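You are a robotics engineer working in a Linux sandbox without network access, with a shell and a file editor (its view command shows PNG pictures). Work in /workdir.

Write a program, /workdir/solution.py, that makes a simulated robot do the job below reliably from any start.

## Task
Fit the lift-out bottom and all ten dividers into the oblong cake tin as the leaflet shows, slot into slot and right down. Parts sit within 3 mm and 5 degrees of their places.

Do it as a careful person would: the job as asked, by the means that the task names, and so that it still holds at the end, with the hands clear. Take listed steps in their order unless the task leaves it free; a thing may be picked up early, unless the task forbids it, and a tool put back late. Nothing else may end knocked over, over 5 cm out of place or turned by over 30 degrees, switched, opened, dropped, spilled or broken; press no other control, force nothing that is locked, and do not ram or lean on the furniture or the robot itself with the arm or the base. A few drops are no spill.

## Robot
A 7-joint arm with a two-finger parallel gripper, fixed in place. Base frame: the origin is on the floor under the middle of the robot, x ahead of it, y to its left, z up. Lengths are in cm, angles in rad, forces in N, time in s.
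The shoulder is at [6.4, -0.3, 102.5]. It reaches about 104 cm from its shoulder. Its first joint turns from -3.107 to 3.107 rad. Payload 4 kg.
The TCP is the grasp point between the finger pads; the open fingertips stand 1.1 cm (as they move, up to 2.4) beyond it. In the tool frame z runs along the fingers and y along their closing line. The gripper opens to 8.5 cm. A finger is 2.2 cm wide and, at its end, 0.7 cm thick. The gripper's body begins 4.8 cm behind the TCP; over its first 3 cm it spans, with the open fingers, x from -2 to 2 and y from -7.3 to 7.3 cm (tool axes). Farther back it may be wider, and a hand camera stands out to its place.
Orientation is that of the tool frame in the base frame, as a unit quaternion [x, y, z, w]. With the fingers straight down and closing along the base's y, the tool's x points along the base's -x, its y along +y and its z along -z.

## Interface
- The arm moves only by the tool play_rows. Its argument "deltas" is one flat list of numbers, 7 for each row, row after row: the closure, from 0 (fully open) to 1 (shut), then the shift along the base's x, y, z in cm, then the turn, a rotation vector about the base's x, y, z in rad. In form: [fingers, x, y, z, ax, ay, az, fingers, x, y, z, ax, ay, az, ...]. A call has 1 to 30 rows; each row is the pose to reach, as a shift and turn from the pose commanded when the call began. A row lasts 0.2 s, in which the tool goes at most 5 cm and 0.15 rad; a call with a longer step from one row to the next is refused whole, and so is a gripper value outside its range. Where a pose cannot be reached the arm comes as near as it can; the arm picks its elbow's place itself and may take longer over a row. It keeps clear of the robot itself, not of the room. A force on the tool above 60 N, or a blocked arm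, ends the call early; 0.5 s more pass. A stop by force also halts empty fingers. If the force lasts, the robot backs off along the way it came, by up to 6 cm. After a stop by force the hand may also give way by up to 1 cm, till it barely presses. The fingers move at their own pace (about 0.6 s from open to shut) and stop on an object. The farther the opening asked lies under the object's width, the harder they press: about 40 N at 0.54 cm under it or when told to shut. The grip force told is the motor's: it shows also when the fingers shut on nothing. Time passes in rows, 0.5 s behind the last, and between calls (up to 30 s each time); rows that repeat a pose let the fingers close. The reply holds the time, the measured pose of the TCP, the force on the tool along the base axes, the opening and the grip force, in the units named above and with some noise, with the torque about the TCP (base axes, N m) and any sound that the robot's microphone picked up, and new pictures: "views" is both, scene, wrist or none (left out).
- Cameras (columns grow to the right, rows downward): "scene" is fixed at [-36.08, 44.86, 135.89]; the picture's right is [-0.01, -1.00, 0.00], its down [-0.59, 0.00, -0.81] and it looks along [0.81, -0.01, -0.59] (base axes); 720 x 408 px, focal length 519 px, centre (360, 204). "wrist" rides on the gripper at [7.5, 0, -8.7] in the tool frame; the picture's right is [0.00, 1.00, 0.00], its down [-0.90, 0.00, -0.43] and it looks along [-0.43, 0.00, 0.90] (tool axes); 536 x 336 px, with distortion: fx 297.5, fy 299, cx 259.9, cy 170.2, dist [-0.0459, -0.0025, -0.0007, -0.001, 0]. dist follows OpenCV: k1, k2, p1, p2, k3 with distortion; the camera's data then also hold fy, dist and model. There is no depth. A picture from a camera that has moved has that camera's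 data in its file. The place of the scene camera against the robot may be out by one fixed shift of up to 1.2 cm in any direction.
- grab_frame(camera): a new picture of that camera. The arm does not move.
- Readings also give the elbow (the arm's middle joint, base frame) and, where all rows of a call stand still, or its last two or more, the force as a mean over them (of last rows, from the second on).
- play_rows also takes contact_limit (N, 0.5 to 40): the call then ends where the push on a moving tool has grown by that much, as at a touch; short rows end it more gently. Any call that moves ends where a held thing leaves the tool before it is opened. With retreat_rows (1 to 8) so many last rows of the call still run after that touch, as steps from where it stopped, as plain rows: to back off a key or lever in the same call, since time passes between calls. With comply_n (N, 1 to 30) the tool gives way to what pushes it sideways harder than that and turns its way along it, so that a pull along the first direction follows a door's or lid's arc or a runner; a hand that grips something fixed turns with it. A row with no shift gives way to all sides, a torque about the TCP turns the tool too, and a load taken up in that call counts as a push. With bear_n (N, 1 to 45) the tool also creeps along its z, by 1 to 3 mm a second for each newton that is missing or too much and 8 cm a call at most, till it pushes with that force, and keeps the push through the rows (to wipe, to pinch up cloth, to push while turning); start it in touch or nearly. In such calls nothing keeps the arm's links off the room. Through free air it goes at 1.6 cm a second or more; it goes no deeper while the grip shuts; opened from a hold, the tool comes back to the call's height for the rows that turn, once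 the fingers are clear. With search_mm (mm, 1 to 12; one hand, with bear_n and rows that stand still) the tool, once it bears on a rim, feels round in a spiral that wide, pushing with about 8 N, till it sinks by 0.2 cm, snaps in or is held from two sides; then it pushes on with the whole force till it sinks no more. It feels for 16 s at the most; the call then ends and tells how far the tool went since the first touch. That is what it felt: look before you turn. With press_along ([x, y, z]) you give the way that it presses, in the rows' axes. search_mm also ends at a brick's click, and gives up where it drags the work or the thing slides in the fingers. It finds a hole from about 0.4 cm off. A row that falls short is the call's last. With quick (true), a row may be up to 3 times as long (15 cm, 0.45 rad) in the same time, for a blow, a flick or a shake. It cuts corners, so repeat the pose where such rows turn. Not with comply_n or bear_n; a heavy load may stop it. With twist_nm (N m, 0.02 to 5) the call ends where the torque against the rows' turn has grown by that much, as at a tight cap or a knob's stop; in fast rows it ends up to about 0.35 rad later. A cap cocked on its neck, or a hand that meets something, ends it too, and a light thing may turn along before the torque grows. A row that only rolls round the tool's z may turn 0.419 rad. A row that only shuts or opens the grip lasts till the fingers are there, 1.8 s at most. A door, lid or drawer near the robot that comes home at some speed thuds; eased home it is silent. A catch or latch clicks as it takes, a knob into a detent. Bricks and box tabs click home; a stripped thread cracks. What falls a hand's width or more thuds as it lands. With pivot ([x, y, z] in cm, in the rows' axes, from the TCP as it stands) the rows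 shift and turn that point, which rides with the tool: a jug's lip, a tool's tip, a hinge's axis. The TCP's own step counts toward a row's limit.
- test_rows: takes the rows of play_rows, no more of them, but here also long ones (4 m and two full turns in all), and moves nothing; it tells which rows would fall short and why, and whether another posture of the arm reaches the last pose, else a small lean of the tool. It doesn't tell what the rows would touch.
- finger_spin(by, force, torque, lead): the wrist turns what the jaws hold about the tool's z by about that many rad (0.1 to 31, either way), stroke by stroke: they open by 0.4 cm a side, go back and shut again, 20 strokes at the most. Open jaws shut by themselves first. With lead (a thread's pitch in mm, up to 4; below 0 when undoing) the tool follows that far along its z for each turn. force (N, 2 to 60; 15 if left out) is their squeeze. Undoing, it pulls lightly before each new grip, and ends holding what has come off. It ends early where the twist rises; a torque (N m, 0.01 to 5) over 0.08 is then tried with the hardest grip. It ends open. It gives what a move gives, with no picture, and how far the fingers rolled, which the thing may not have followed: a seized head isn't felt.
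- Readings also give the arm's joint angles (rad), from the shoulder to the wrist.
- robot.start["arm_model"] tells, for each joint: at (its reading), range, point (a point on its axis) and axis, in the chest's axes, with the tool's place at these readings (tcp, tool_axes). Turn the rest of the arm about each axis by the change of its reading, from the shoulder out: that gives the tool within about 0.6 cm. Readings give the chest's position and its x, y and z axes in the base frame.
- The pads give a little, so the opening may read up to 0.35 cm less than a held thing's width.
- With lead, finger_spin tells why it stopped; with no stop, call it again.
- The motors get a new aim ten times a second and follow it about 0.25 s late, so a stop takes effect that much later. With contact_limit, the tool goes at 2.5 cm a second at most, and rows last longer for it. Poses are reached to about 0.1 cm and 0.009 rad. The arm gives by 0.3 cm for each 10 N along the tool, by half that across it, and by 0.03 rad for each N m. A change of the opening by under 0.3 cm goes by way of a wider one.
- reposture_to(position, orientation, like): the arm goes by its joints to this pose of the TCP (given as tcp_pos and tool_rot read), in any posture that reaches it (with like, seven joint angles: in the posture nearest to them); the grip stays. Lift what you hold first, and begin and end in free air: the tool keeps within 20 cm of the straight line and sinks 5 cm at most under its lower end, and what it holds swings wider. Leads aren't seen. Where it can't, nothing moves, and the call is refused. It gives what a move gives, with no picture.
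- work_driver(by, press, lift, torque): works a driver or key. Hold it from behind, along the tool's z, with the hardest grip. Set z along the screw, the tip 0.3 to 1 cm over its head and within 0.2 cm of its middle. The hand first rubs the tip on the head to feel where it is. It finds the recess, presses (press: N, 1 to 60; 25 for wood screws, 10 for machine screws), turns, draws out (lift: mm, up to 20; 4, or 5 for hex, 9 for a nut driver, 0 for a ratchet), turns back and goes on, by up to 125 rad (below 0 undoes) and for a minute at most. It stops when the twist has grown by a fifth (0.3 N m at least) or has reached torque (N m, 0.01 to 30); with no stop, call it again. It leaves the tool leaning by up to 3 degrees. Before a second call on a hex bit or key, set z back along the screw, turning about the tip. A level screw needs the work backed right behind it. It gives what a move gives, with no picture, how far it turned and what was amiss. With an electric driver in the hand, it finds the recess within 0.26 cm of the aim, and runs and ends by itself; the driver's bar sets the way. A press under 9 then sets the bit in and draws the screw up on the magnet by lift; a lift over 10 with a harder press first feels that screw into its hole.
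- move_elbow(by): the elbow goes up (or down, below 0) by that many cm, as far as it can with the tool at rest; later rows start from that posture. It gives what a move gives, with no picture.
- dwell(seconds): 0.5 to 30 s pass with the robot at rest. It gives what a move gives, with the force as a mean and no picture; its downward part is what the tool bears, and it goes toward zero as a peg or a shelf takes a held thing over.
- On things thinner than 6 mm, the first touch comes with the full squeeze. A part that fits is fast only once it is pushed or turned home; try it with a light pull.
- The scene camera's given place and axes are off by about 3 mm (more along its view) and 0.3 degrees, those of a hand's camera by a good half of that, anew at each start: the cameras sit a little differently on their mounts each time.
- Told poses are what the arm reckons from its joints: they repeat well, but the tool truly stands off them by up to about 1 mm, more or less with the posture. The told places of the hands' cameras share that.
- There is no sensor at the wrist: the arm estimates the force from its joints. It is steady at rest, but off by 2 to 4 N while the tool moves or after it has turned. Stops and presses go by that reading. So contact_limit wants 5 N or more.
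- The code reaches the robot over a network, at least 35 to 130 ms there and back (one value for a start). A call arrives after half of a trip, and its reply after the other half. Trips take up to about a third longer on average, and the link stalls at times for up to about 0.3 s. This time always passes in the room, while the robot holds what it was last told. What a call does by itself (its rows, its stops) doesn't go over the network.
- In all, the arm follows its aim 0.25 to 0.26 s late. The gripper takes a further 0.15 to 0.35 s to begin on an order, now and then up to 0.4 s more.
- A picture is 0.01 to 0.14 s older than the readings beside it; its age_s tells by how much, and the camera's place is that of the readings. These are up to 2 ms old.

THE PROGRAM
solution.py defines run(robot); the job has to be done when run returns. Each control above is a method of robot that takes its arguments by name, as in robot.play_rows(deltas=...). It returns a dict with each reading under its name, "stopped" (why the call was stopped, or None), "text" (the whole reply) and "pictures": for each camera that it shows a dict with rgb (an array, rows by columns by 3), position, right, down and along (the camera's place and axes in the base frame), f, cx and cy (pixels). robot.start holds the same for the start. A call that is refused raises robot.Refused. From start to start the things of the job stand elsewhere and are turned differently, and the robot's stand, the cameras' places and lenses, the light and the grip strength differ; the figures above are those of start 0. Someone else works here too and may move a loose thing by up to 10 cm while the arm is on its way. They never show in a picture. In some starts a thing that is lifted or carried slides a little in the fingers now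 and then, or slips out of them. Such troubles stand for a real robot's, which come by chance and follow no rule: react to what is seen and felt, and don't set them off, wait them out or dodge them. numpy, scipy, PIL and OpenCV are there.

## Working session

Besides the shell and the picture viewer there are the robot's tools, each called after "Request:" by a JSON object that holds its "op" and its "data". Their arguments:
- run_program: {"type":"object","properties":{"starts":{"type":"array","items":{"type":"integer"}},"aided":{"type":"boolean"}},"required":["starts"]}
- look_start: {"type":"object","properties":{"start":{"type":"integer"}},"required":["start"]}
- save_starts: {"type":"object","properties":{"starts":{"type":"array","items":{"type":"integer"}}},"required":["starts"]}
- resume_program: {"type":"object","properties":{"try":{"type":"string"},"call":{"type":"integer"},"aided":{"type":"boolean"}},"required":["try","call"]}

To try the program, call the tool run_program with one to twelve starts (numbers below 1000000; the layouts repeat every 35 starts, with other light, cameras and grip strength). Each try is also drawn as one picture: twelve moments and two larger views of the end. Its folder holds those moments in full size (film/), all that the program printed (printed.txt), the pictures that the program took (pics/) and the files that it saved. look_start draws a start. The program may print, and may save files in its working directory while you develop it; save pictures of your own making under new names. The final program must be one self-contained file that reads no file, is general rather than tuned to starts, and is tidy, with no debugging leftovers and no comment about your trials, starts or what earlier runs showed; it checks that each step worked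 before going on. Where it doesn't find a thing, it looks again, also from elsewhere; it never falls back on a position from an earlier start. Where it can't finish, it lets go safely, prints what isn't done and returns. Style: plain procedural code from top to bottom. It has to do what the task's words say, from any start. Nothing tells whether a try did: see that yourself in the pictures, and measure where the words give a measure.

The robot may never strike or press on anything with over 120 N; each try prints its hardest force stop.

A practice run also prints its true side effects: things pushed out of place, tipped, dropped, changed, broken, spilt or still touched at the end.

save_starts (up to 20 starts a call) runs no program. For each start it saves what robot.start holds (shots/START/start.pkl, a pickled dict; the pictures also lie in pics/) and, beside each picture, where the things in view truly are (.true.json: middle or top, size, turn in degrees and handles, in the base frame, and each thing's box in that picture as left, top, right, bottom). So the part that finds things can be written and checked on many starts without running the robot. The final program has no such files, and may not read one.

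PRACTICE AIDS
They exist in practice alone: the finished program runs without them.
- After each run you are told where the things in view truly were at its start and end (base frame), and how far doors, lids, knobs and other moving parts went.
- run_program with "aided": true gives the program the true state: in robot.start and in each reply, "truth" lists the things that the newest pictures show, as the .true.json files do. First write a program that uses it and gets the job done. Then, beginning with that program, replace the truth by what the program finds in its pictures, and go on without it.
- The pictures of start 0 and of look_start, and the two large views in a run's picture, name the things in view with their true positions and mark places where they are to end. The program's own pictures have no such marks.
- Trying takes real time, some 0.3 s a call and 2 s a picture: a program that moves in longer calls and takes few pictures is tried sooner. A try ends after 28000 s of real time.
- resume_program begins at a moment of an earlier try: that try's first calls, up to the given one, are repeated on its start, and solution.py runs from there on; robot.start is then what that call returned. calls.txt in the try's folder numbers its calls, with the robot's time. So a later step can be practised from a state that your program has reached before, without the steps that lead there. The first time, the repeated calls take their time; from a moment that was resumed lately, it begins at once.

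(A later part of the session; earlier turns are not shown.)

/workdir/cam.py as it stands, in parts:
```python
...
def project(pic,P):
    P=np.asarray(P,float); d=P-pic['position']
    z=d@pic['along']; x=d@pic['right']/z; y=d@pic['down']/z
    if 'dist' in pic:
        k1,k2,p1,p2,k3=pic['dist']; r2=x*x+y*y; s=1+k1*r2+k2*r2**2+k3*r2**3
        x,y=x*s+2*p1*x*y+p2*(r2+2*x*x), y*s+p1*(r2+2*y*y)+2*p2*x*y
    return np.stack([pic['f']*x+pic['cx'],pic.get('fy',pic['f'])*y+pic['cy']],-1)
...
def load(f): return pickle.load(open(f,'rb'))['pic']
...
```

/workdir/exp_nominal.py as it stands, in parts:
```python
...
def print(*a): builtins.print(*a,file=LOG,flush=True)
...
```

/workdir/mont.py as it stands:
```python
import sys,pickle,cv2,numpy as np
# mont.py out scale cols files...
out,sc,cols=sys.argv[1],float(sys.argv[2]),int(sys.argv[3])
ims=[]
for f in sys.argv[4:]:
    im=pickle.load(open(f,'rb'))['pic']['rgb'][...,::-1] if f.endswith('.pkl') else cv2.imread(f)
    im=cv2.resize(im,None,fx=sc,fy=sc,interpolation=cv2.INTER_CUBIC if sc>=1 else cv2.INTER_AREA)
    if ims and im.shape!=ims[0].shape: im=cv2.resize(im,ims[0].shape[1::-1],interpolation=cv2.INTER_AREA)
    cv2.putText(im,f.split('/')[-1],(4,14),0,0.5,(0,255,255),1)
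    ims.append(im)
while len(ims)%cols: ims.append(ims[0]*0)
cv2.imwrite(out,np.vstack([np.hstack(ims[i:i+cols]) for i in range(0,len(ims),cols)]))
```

View /workdir/tmp/m.png

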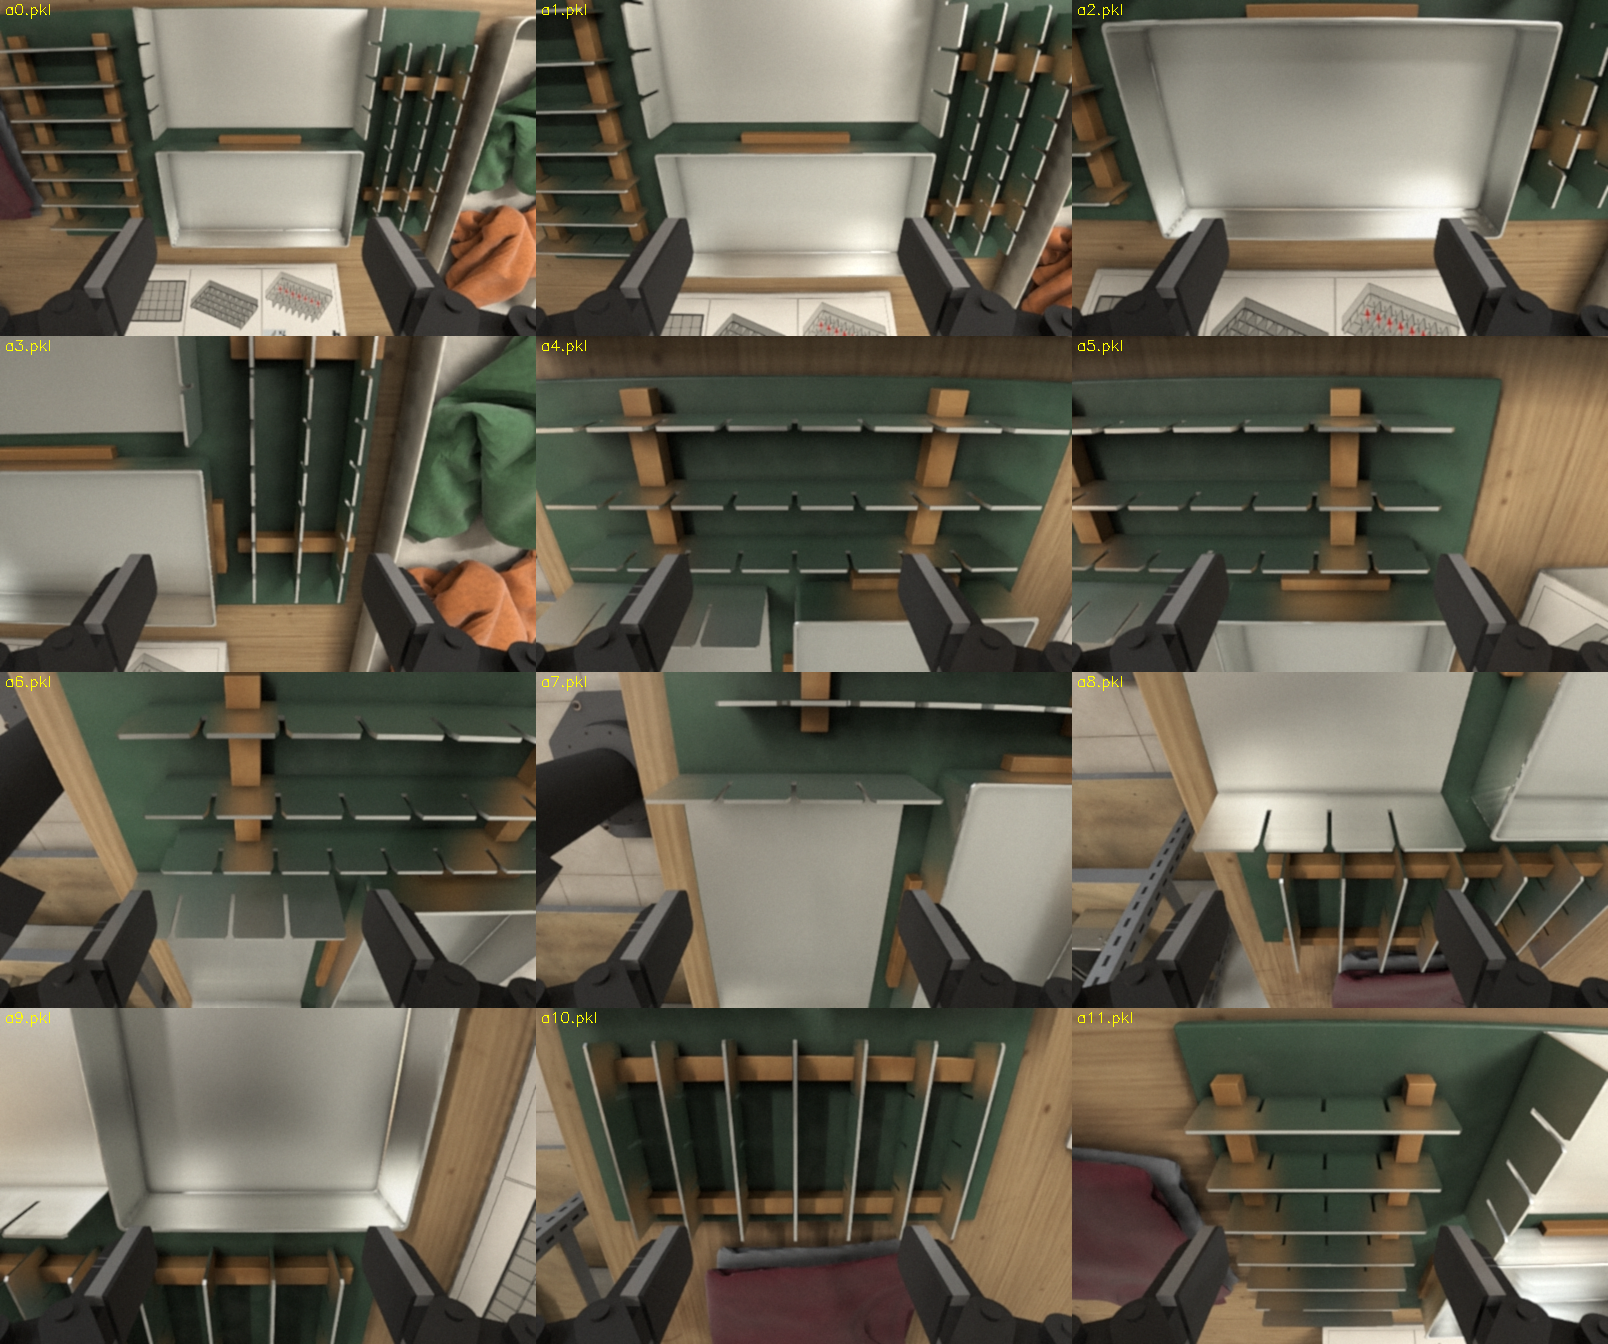

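View /workdir/start0/pics/000_scene.png

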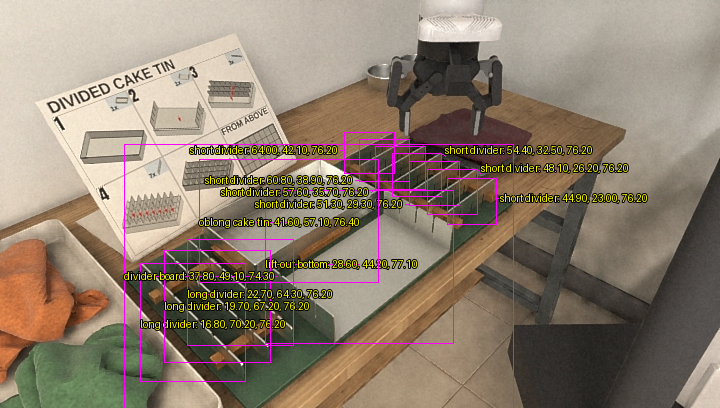

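```bash
cd /workdir && python3 mont.py tmp/m.png 1 3 runs/007_start3/{b0,b3,b4,b5,l0_0,l0_1,l0_2,l0_3,l4,s0_1,s0_2,s0_3,s3_4,e0}.pkl runs/009_start0/e0.pkl; python3 - <<'E'
import pickle,glob,numpy as np
from cam import *
for f in sorted(glob.glob('runs/004_start3/a*.pkl'))+['runs/007_start3/%s.pkl'%n for n in 'b0,b3,b4,b5,l0_0,l0_1,l0_2,l0_3,l4,s0_1,s0_2,s0_3,s3_4,e0'.split(',')]:
    d=pickle.load(open(f,'rb')); B=np.c_[U,V,Z]
    print(f,np.round(np.array(d['r']['tcp_pos'])@B,1),np.round(np.array(d['pic']['position'])@B,1),np.round(np.array(d['pic']['along'])@B,2))
print(d['pic'].keys())
E
```

```text
runs/004_start3/a0.pkl [ -1.   53.5 108. ] [ -1.1  45.9 116.6] [ 0.    0.43 -0.9 ]
runs/004_start3/a1.pkl [-1.  57.5 98. ] [ -1.   50.  106.7] [-0.    0.43 -0.9 ]
runs/004_start3/a10.pkl [25.  61.5 90. ] [17.4 61.4 98.6] [ 0.43  0.   -0.9 ]
runs/004_start3/a11.pkl [25.  48.5 86. ] [24.8 38.8 92. ] [ 0.    0.67 -0.74]
runs/004_start3/a12.pkl [25.  44.5 84. ] [24.9 33.7 88. ] [-0.    0.81 -0.59]
runs/004_start3/a13.pkl [-0.9 61.5 83.1] [-1.  54.  91.7] [-0.    0.43 -0.9 ]
runs/004_start3/a2.pkl [-1.  69.5 90. ] [-1.1 61.9 98.6] [ 0.    0.43 -0.9 ]
runs/004_start3/a3.pkl [-19.9  61.6  92. ] [-20.   54.  100.6] [-0.    0.43 -0.9 ]
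runs/004_start3/a4.pkl [-23.   61.5  84. ] [-30.6  61.5  92.6] [ 0.43 -0.   -0.9 ]
runs/004_start3/a5.pkl [-23.1  69.5  84. ] [-30.7  69.5  92.6] [ 0.43 -0.   -0.9 ]
runs/004_start3/a6.pkl [-23.1  53.5  84. ] [-32.9  53.5  90.1] [ 0.68 -0.01 -0.74]
runs/004_start3/a7.pkl [-12.   51.6  86. ] [-19.6  51.6  94.6] [ 0.43 -0.   -0.9 ]
runs/004_start3/a8.pkl [10.9 51.6 86. ] [ 1.1 51.6 92. ] [ 0.68  0.   -0.73]
runs/004_start3/a9.pkl [11.  69.6 84. ] [ 3.4 69.5 92.7] [ 0.42  0.   -0.91]
runs/007_start3/b0.pkl [12.8 69.8 85.1] [12.8 77.3 93.7] [ 0.   -0.43 -0.9 ]
runs/007_start3/b3.pkl [12.9 69.8 81.2] [12.8 77.3 89.8] [-0.   -0.43 -0.9 ]
runs/007_start3/b4.pkl [-1.  69.8 92. ] [ -1.1  77.3 100.6] [-0.   -0.43 -0.9 ]
runs/007_start3/b5.pkl [-4.  69.8 88. ] [-11.6  69.8  96.6] [ 0.43  0.   -0.9 ]
runs/007_start3/l0_0.pkl [-19.4  61.5  85. ] [-19.4  69.   93.6] [-0.   -0.43 -0.9 ]
runs/007_start3/l0_1.pkl [-19.4  61.6  78.1] [-19.4  69.1  86.7] [-0.   -0.43 -0.9 ]
runs/007_start3/l0_2.pkl [-0.9 73.7 86.1] [-8.5 73.8 94.7] [ 0.43 -0.   -0.9 ]
runs/007_start3/l0_3.pkl [-1.  73.8 78.6] [-8.6 73.8 87.2] [ 0.43 -0.   -0.9 ]
runs/007_start3/l4.pkl [-1.  69.8 92. ] [ -1.1  77.3 100.7] [-0.   -0.43 -0.9 ]
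runs/007_start3/s0_1.pkl [23.5 48.  78.1] [15.9 47.9 86.7] [ 0.43  0.   -0.9 ]
runs/007_start3/s0_2.pkl [-11.5  71.8  86.1] [-11.6  79.2  94.8] [-0.   -0.43 -0.9 ]
runs/007_start3/s0_3.pkl [-11.5  71.8  82.9] [-11.5  79.3  91.6] [-0.   -0.43 -0.9 ]
runs/007_start3/s3_4.pkl [-1.  71.8 78.6] [-1.1 79.3 87.2] [-0.   -0.43 -0.9 ]
runs/007_start3/e0.pkl [-1.  69.8 92. ] [ -1.1  77.3 100.6] [-0.   -0.43 -0.9 ]
dict_keys(['position', 'right', 'down', 'along', 'f', 'cx', 'cy', 'fy', 'dist', 'model', 'age_s', 'rgb'])
```

View /workdir/tmp/m.png

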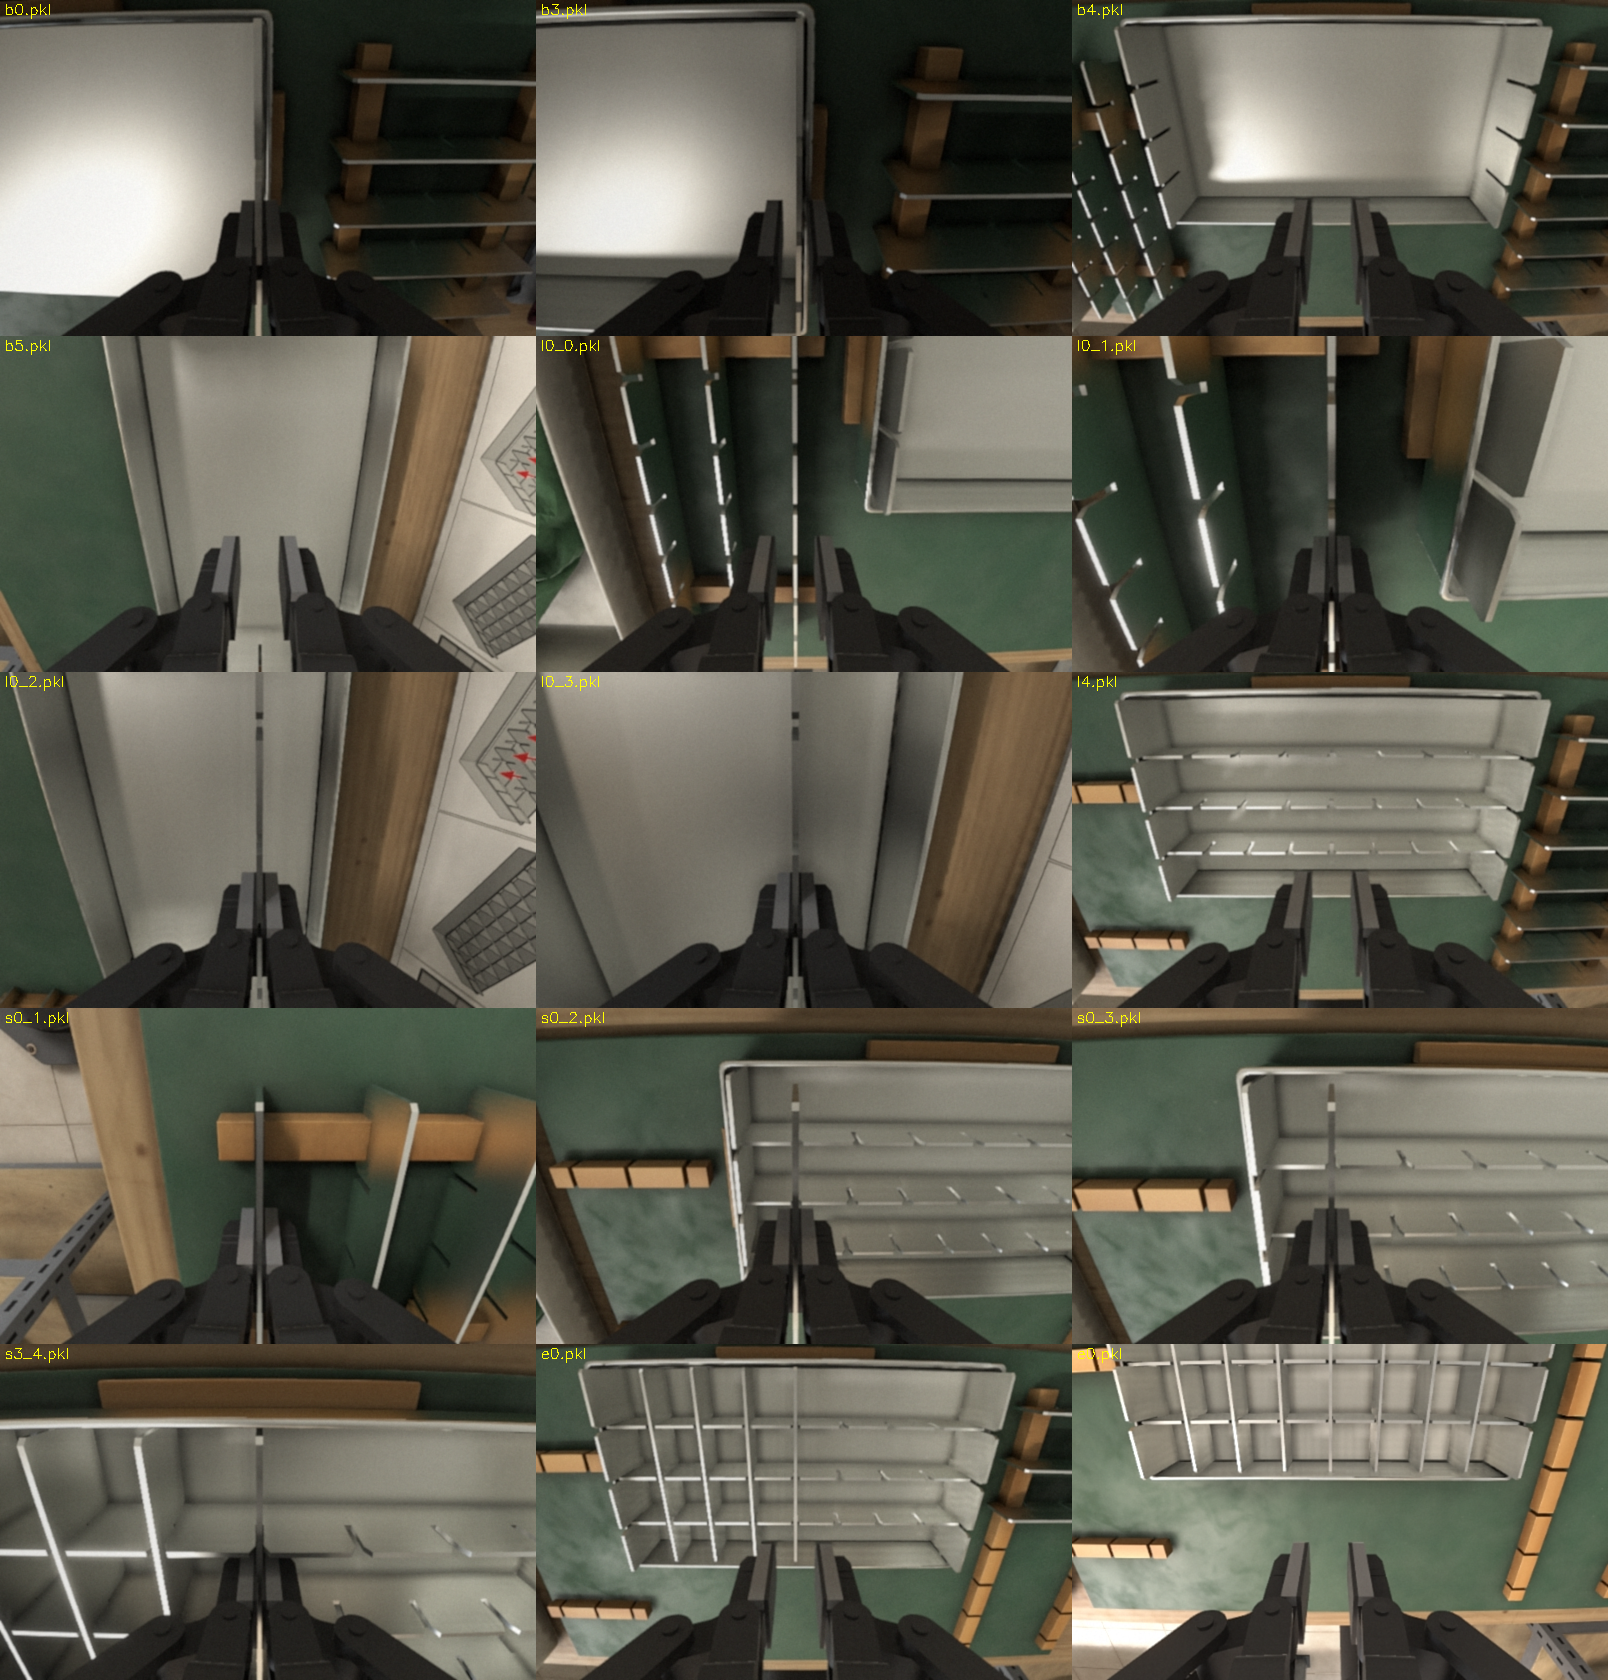

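```bash
cd /workdir && mkdir -p dev && cat > dev/coarse.py <<'E'
import sys,pickle,json,time,numpy as np,cv2
sys.path.insert(0,'/workdir')
from cam import *
B=np.c_[U,V,Z]
def plan(pic,z,half=120,res=1.0):
    s=np.arange(-half,half+1,res)
    P=np.stack([*np.meshgrid(s,s),np.full((len(s),)*2,z)],-1)
    q=project(pic,P).astype(np.float32)
    d=P-pic['position']; dep=d@pic['along']
    h,w=pic['rgb'].shape[:2]
    ok=(dep>0.5*np.linalg.norm(d,axis=-1))&(q[...,0]>=0)&(q[...,0]<w-1)&(q[...,1]>=0)&(q[...,1]<h-1)
    return q,ok
def feats(pic):
    im=cv2.GaussianBlur(pic['rgb'].astype(np.float32),(0,0),1.5)
    r,g,b=im.transpose(2,0,1); s=r+g+b+30
    return np.dstack([(g-r)/s,(b-r)/s,s/765])
if __name__=='__main__':
    ims=[]
    for S in range(35):
        st=pickle.load(open(f'/workdir/shots/{S}/start.pkl','rb')); pic=st['pictures']['scene']
        f=feats(pic)
        ims.append(np.hstack([cv2.resize(pic['rgb'][...,::-1],None,fx=.3,fy=.3,interpolation=cv2.INTER_AREA),cv2.resize(np.dstack([np.clip(128+f[...,0]*1000,0,255).astype(np.uint8)]*3),None,fx=.3,fy=.3,interpolation=cv2.INTER_AREA)]))
    ims.append(ims[0]*0)
    cv2.imwrite('/workdir/tmp/m.png',np.vstack([np.hstack(ims[i:i+4]) for i in range(0,36,4)]))
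E
python3 dev/coarse.py
```

```text
(no output)
```

View /workdir/tmp/m.png

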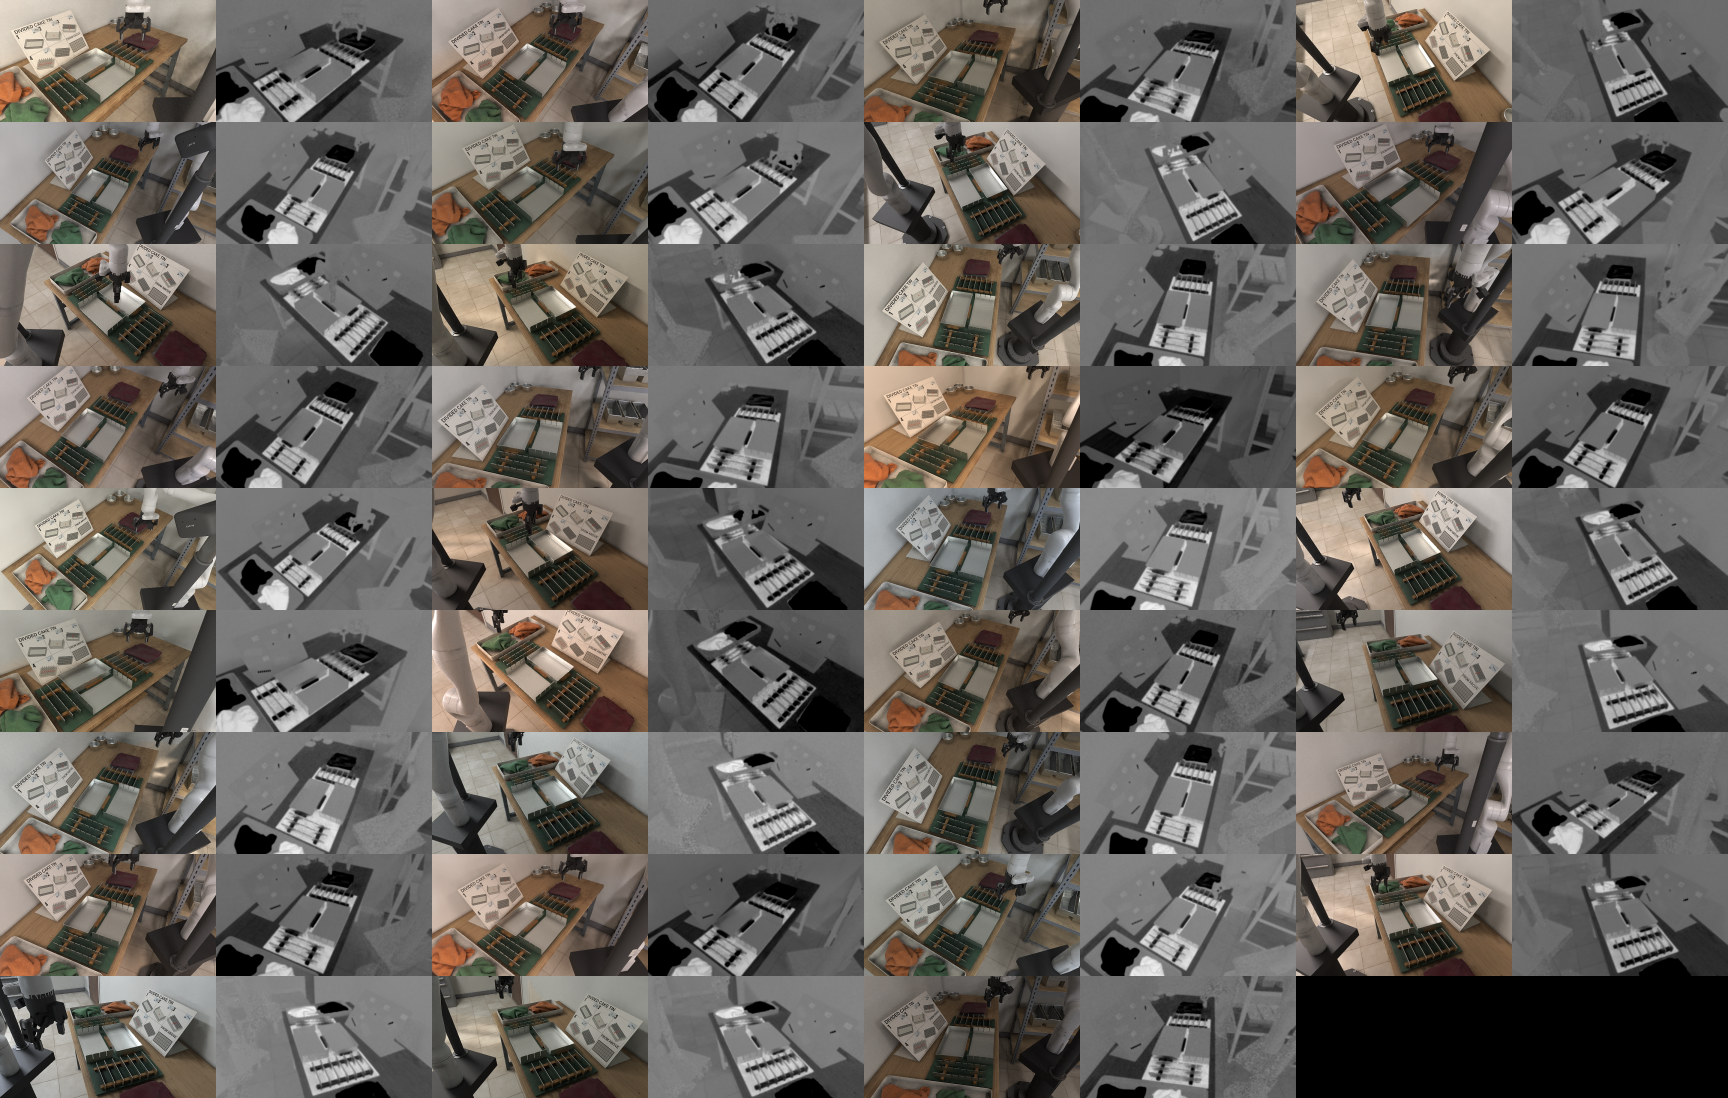

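```bash
cd /workdir && cat > dev/coarse2.py <<'E'
import sys,pickle,json,time,numpy as np,cv2
sys.path.insert(0,'/workdir/dev')
from coarse import *
def green(pic):
    r,g,b=cv2.GaussianBlur(pic['rgb'].astype(np.float32),(0,0),1.5).transpose(2,0,1)
    f=(g-r)/(r+g+b+30)
    return f
def board_t(u,v):
    box=lambda cu,cv,hu,hv:(abs(u-cu)<hu)&(abs(v-cv)<hv)
    t=-0.7*box(0,0,35,21)+1.7*box(0,0,32,18)
    t[box(-3,8.3,14.3,8.2)|box(-3,-10,14,7.8)]=0
    t[box(-25.6,9,5.5,1)|box(-25.6,-9,5.5,1)|box(17.5,0,1,15)|box(29.5,0,1,15)]=-0.3
    m=box(0,0,35,21)
    return ((t-t[m].mean())*m).astype(np.float32)
def find(pics,heights,res=1.5,half=120):
    s=np.arange(-42,42.1,res); x,y=np.meshgrid(s,s)
    yaws=np.radians(np.arange(0,360,4))
    T=[board_t(x*np.cos(a)+y*np.sin(a),y*np.cos(a)-x*np.sin(a)) for a in yaws]
    out=[]
    g=[green(p) for p in pics]
    g=[np.clip(f-np.median(g[0]),-0.08,0.08) for f in g]
    for z in heights:
        M=0
        for p,f in zip(pics,g):
            q,ok=plan(p,z,half,res); M=M+cv2.remap(f,q[...,0],q[...,1],cv2.INTER_LINEAR)*ok
        for a,t in zip(yaws,T):
            c=cv2.filter2D(M.astype(np.float32),-1,t,borderType=cv2.BORDER_CONSTANT)/np.sum(t*t)/0.08
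            _,m,_,l=cv2.minMaxLoc(c); out.append((m,l[0]*res-half,l[1]*res-half,z,np.degrees(a)))
    return np.array(sorted(out,reverse=True))
if __name__=='__main__':
    np.set_printoptions(suppress=True,precision=2)
    for S in range(35):
        st=pickle.load(open(f'/workdir/shots/{S}/start.pkl','rb')); pic=st['pictures']['scene']
        tr=[t for t in json.load(open(f'/workdir/shots/{S}/pics/000_scene.true.json'))['things'] if 'board' in t['name']][0]['centre']
        t0=time.time(); o=find([pic],np.arange(56,96,3.)); b=o[0]
        alt=o[np.abs((o[:,4]-b[4]+180)%360-180)>30][0]
        print(S,b,np.round((np.array([b[1],b[2],b[3]])-tr)@B,1),alt,round(time.time()-t0,1))
E
python3 dev/coarse2.py
```

```text
0 [  0.41  36.    48.    77.   316.  ] [-0.5 -2.1  2.7] [  0.4  49.5  52.5  56.  136. ] 2.0
1 [  0.49  48.    39.    77.   316.  ] [-0.6  0.1  2.7] [  0.35  46.5   37.5   80.   136.  ] 2.0
2 [  0.39  34.5   45.    74.   316.  ] [ 0.6 -0.3 -0.3] [  0.33  28.5   49.5   77.   136.  ] 2.1
3 [  0.46  45.    42.    77.   312.  ] [ 0.1 -0.   2.7] [  0.33  42.    45.    77.   132.  ] 2.0Traceback (most recent call last):
  File "/workdir/dev/coarse2.py", line 34, in <module>
    tr=[t for t in json.load(open(f'/workdir/shots/{S}/pics/000_scene.true.json'))['things'] if 'board' in t['name']][0]['centre']
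       ~~~~~~~~~~~~~~~~~~~~~~~~~~~~~~~~~~~~~~~~~~~~~~~~~~~~~~~~~~~~~~~~~~~~~~~~~~~~~~~~~~~~~~~~~~~~~~~~~~~~~~~~~~~~~~^^^
IndexError: list index out of range
```

```bash
cd /workdir && cat > dev/stands.py <<'E'
import json,numpy as np,sys
sys.path.insert(0,'/workdir')
from cam import *
B=np.c_[U,V,Z]
ST={}
for S in range(35):
    th=json.load(open(f'/workdir/shots/{S}/pics/000_scene.true.json'))['things']
    s=[t for t in th if t['name']=='short divider'][0]
    c=np.array(s['centre'])@B
    U0=round((c[0]-23.5-2)/5)*5+2
    l=[t for t in th if t['name']=='long divider'] or [t for t in th if 'board' in t['name']]
    V0=round(((np.array(l[0]['centre'])@B)[1]-61.5)/5)*5+61.5
    ST[S]=(U0,V0)
if __name__=='__main__': print(ST)
E
python3 dev/stands.py && sed -i "s/^        tr=.*/        from stands import ST; tr=B@[*ST[S],74.2]/; s/np.arange(0,360,4)/np.arange(0,360,3)/" dev/coarse2.py && python3 dev/coarse2.py
```

```text
{0: (-8, 61.5), 1: (7, 61.5), 2: (-8, 56.5), 3: (2, 61.5), 4: (7, 61.5), 5: (2, 66.5), 6: (12, 56.5), 7: (2, 51.5), 8: (7, 61.5), 9: (-3, 61.5), 10: (2, 56.5), 11: (-8, 56.5), 12: (2, 66.5), 13: (7, 66.5), 14: (2, 66.5), 15: (7, 56.5), 16: (2, 66.5), 17: (12, 61.5), 18: (2, 56.5), 19: (7, 66.5), 20: (2, 61.5), 21: (2, 51.5), 22: (-3, 56.5), 23: (-3, 66.5), 24: (7, 51.5), 25: (12, 56.5), 26: (-3, 61.5), 27: (7, 66.5), 28: (-3, 56.5), 29: (2, 56.5), 30: (7, 66.5), 31: (2, 61.5), 32: (2, 61.5), 33: (-3, 56.5), 34: (2, 61.5)}
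0 [  0.43  36.    48.    77.   315.  ] [-0.5 -2.1  2.8] [  0.42  49.5   52.5   56.   135.  ] 2.7
1 [  0.53  48.    37.5   77.   315.  ] [ 0.4 -1.   2.8] [  0.38  48.    37.5   77.   135.  ] 2.6
2 [  0.4  31.5  46.5  77.  315. ] [-2.6 -1.3  2.8] [  0.33  28.5   49.5   77.   135.  ] 2.5
3 [  0.49  45.    42.    77.   315.  ] [0.1 0.  2.8] [  0.36  42.    43.5   80.   135.  ] 2.6
4 [  0.51  48.    37.5   77.   315.  ] [ 0.4 -1.   2.8] [  0.4  46.5  37.5  80.  135. ] 2.6
5 [  0.47  49.5   45.    74.   315.  ] [ 1.2  0.3 -0.2] [  0.34  46.5   43.5   80.   135.  ] 2.7
6 [  0.5  48.   28.5  77.  315. ] [ 1.8 -2.4  2.8] [  0.34  45.    31.5   80.   135.  ] 2.8
7 [  0.41  36.    34.5   77.   315.  ] [-0.9 -1.6  2.8] [  0.33  45.    37.5   56.   135.  ] 2.8
8 [  0.47  49.5   39.    77.   315.  ] [0.4 1.1 2.8] [  0.35  16.5   82.5   56.   132.  ] 2.8
9 [  0.48  42.    45.    77.   315.  ] [0.9 0.  2.8] [  0.35  39.    46.5   80.   135.  ] 2.8
10 [  0.56  40.5   39.    77.   315.  ] [-0.9 -0.3  2.8] [  0.41  37.5   42.    77.   135.  ] 2.8
11 [  0.47  33.    45.    77.   315.  ] [-0.5 -1.3  2.8] [  0.34  33.    46.5   80.   135.  ] 2.7
12 [  0.54  48.    43.5   77.   315.  ] [ 1.2 -1.8  2.8] [  0.4  45.   46.5  77.  135. ] 2.8
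13 [  0.46  51.    43.5   77.   315.  ] [-1.7  0.3  2.8] [  0.34  48.    46.5   77.   135.  ] 2.8
14 [  0.4  46.5  46.5  77.  315. ] [-2.  -0.7  2.8] [  0.35  61.5   43.5   56.   135.  ] 2.8
15 [  0.49  42.    36.    77.   315.  ] [-2.8 -1.3  2.8] [  0.38  43.5   34.5   77.   135.  ] 2.7
16 [  0.54  45.    46.5   80.   315.  ] [-3.1 -1.8  5.8] [  0.41  46.5   45.    80.   135.  ] 2.7
17 [  0.46  51.    34.5   77.   315.  ] [-0.3 -1.   2.8] [  0.35  12.    84.    56.   132.  ] 2.8
18 [  0.47  40.5   37.5   77.   315.  ] [ 0.1 -1.3  2.8] [  0.36  40.5   37.5   77.   135.  ] 2.7
19 [  0.52  52.5   40.5   80.   315.  ] [ 1.5 -0.7  5.8] [  0.38  49.5   43.5   80.   135.  ] 2.8
20 [  0.42  45.    42.    74.   315.  ] [ 0.1  0.  -0.2] [  0.38  54.    48.    56.   135.  ] 2.7
21 [  0.51  36.    33.    80.   315.  ] [ 0.1 -2.7  5.8] [  0.38  25.5   43.5   83.   135.  ] 2.7
22 [  0.5  37.5  43.5  77.  315. ] [-1.2  0.8  2.8] [  0.37  36.    43.5   80.   135.  ] 2.8
23 [  0.41  45.    48.    77.   315.  ] [ 0.9 -0.7  2.8] [  0.35   4.5   91.5   62.   135.  ] 2.7
24 [  0.49  39.    31.5   77.   315.  ] [-1.7 -1.6  2.8] [  0.38  39.    31.5   80.   135.  ] 2.8
25 [  0.46  48.    30.    77.   315.  ] [ 0.7 -1.3  2.8] [  0.36   9.    76.5   59.   135.  ] 2.8
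26 [  0.55  43.5   45.    74.   315.  ] [ 1.9  1.1 -0.2] [  0.4  39.   48.   77.  135. ] 2.8
27 [  0.37  49.5   40.5   77.   315.  ] [-0.6 -2.9  2.8] [  0.33  45.    64.5   56.   132.  ] 2.7
28 [  0.49  36.    42.    77.   315.  ] [-1.2 -1.3  2.8] [  0.38  34.5   42.    80.   135.  ] 2.7
29 [  0.44  37.5   37.5   77.   315.  ] [-2.  -3.5  2.8] [  0.32  48.    37.5   56.   135.  ] 2.8
30 [  0.56  51.    42.    77.   315.  ] [-0.6 -0.7  2.8] [  0.39  48.    45.    77.   135.  ] 2.7
31 [  0.44  45.    40.5   77.   315.  ] [ 1.2 -1.   2.8] [  0.33   7.5   82.5   62.   135.  ] 2.8
32 [  0.45  45.    40.5   77.   315.  ] [ 1.2 -1.   2.8] [  0.36   0.    90.    59.   135.  ] 2.9
33 [  0.44  39.    39.    80.   315.  ] [ 3.  -1.3  5.8] [  0.37  -1.5   85.5   62.   135.  ] 2.7
34 [  0.49  43.5   42.    77.   315.  ] [-0.9 -1.   2.8] [  0.39  40.5   45.    77.   135.  ] 2.8
```

```bash
cd /workdir && cat > dev/collect.py <<'E'
import pickle
import cv2
import numpy as np
from scipy.spatial.transform import Rotation
np.set_printoptions(suppress=True,precision=2,linewidth=200)
LOG=open('log.txt','w')
def log(*a): print(*a,file=LOG,flush=True)
SHOULDER = np.array([6.0, 0.0, 102.5]); WRIST = 30.95; REACH = 73.2
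def shift(x=0.0, y=0.0, z=0.0):
    pose = np.eye(4); pose[:3, 3] = x, y, z; return pose
def turn(x=0.0, y=0.0, z=0.0):
    pose = np.eye(4); pose[:3, :3] = Rotation.from_rotvec([x, y, z]).as_matrix(); return pose
def between(a, b):
    return np.r_[b[:3, 3] - a[:3, 3], Rotation.from_matrix(b[:3, :3] @ a[:3, :3].T).as_rotvec()]
def advance(pose, step):
    moved = turn(*step[3:]) @ pose; moved[:3, 3] = pose[:3, 3] + step[:3]; return moved
def tool_pose(reading):
    pose = shift(*reading["tcp_pos"]); pose[:3, :3] = Rotation.from_quat(reading["tool_rot"]).as_matrix(); return pose
def stretch(tool): return np.linalg.norm(tool[:3, 3] - WRIST * tool[:3, 2] - SHOULDER)
DOWN = turn(x=np.pi)
arm={}
def move(robot, goal, grip, stride=4.0, rests=1, **options):
    step = between(arm["aim"], goal)
    count = int(max(np.linalg.norm(step[:3]) / stride, np.linalg.norm(step[3:]) / 0.14)) + 1
    count = min(count, 30 - rests)
    rows = [[grip, *(step * min(k / count, 1))] for k in range(1, count + rests + 1)]
    reading = robot.play_rows(deltas=np.ravel(rows).tolist(), **options)
    arm["reading"], arm["pose"] = reading, tool_pose(reading)
    arm["aim"] = advance(goal, between(goal, arm["pose"]) * (1.0 if reading["stopped"] else 0.5))
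    return reading
def viewpoint(target, side, standoff):
    out = target[:3, 3] - SHOULDER
    axis = np.array([out[1], -out[0], 0]) / np.hypot(*out[:2])
    for lean in np.arange(0, 0.8, 0.01):
        tool = advance(target @ turn(z=side) @ DOWN, np.r_[0, 0, 0, axis * lean]) @ shift(z=-standoff)
        if stretch(tool) < REACH - 1.5: break
    return tool
def look(robot,name,target,side,h,grip=0):
    g=viewpoint(target,side,h)
    r=move(robot,g,grip,rests=2,views='wrist')
    log(name,between(g,arm['pose'])*[1,1,1,1000,1000,1000],r['stopped'],r['joint angles'],r['t'])
    pickle.dump(dict(pic=r['pictures']['wrist'],r={k:v for k,v in r.items() if k!='pictures'},board=arm['board']),open(name+'.pkl','wb'))
def run(robot):
    a0=-np.pi/4;pi=np.pi
    B=turn(z=a0)[:3,:3]
    s=[t for t in robot.start['truth'] if t['name']=='short divider'][0]
    c=np.array(s['centre'])@B
    U0=round((c[0]-23.5-2)/5)*5+2; V0=round((c[1]+13.5-61.5)/5)*5+61.5
    board=turn(z=a0)@shift(U0,V0,74.2); arm['board']=board; log(U0,V0,robot.start['joint angles'],robot.start.keys(), robot.start['arm_model'])
    tin=board@shift(-3,8.3,4.4)
    g=viewpoint(tin,pi/2,32)
    az=np.arctan2(g[1,3],g[0,3]-6)
    r=robot.reposture_to(position=g[:3,3].tolist(),orientation=Rotation.from_matrix(g[:3,:3]).as_quat().tolist(),like=[az,0.5,0,1.0,0,1.5,a0+pi/2-az])
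    log(r['text'])
    arm['aim']=tool_pose(r)
    look(robot,'over',tin,pi/2,32)
    look(robot,'c0',tin,pi,19)
    look(robot,'c1',tin,pi/2,19)
    look(robot,'c2',tin,0,19)
    look(robot,'s0',board@shift(23.5,11,4),0,14)
    look(robot,'s1',board@shift(23.5,-7,4),0,14)
    look(robot,'s2',board@shift(23.5,-7,4),pi/2,14)
    look(robot,'b',board@shift(-3,-10,5.8),pi/2,15)
    look(robot,'l0',board@shift(-25.6,0,4),pi/2,14)
    look(robot,'l1',board@shift(-25.6,0,4),pi,12)
E
cp dev/collect.py solution.py
```

```text
(no output)
```

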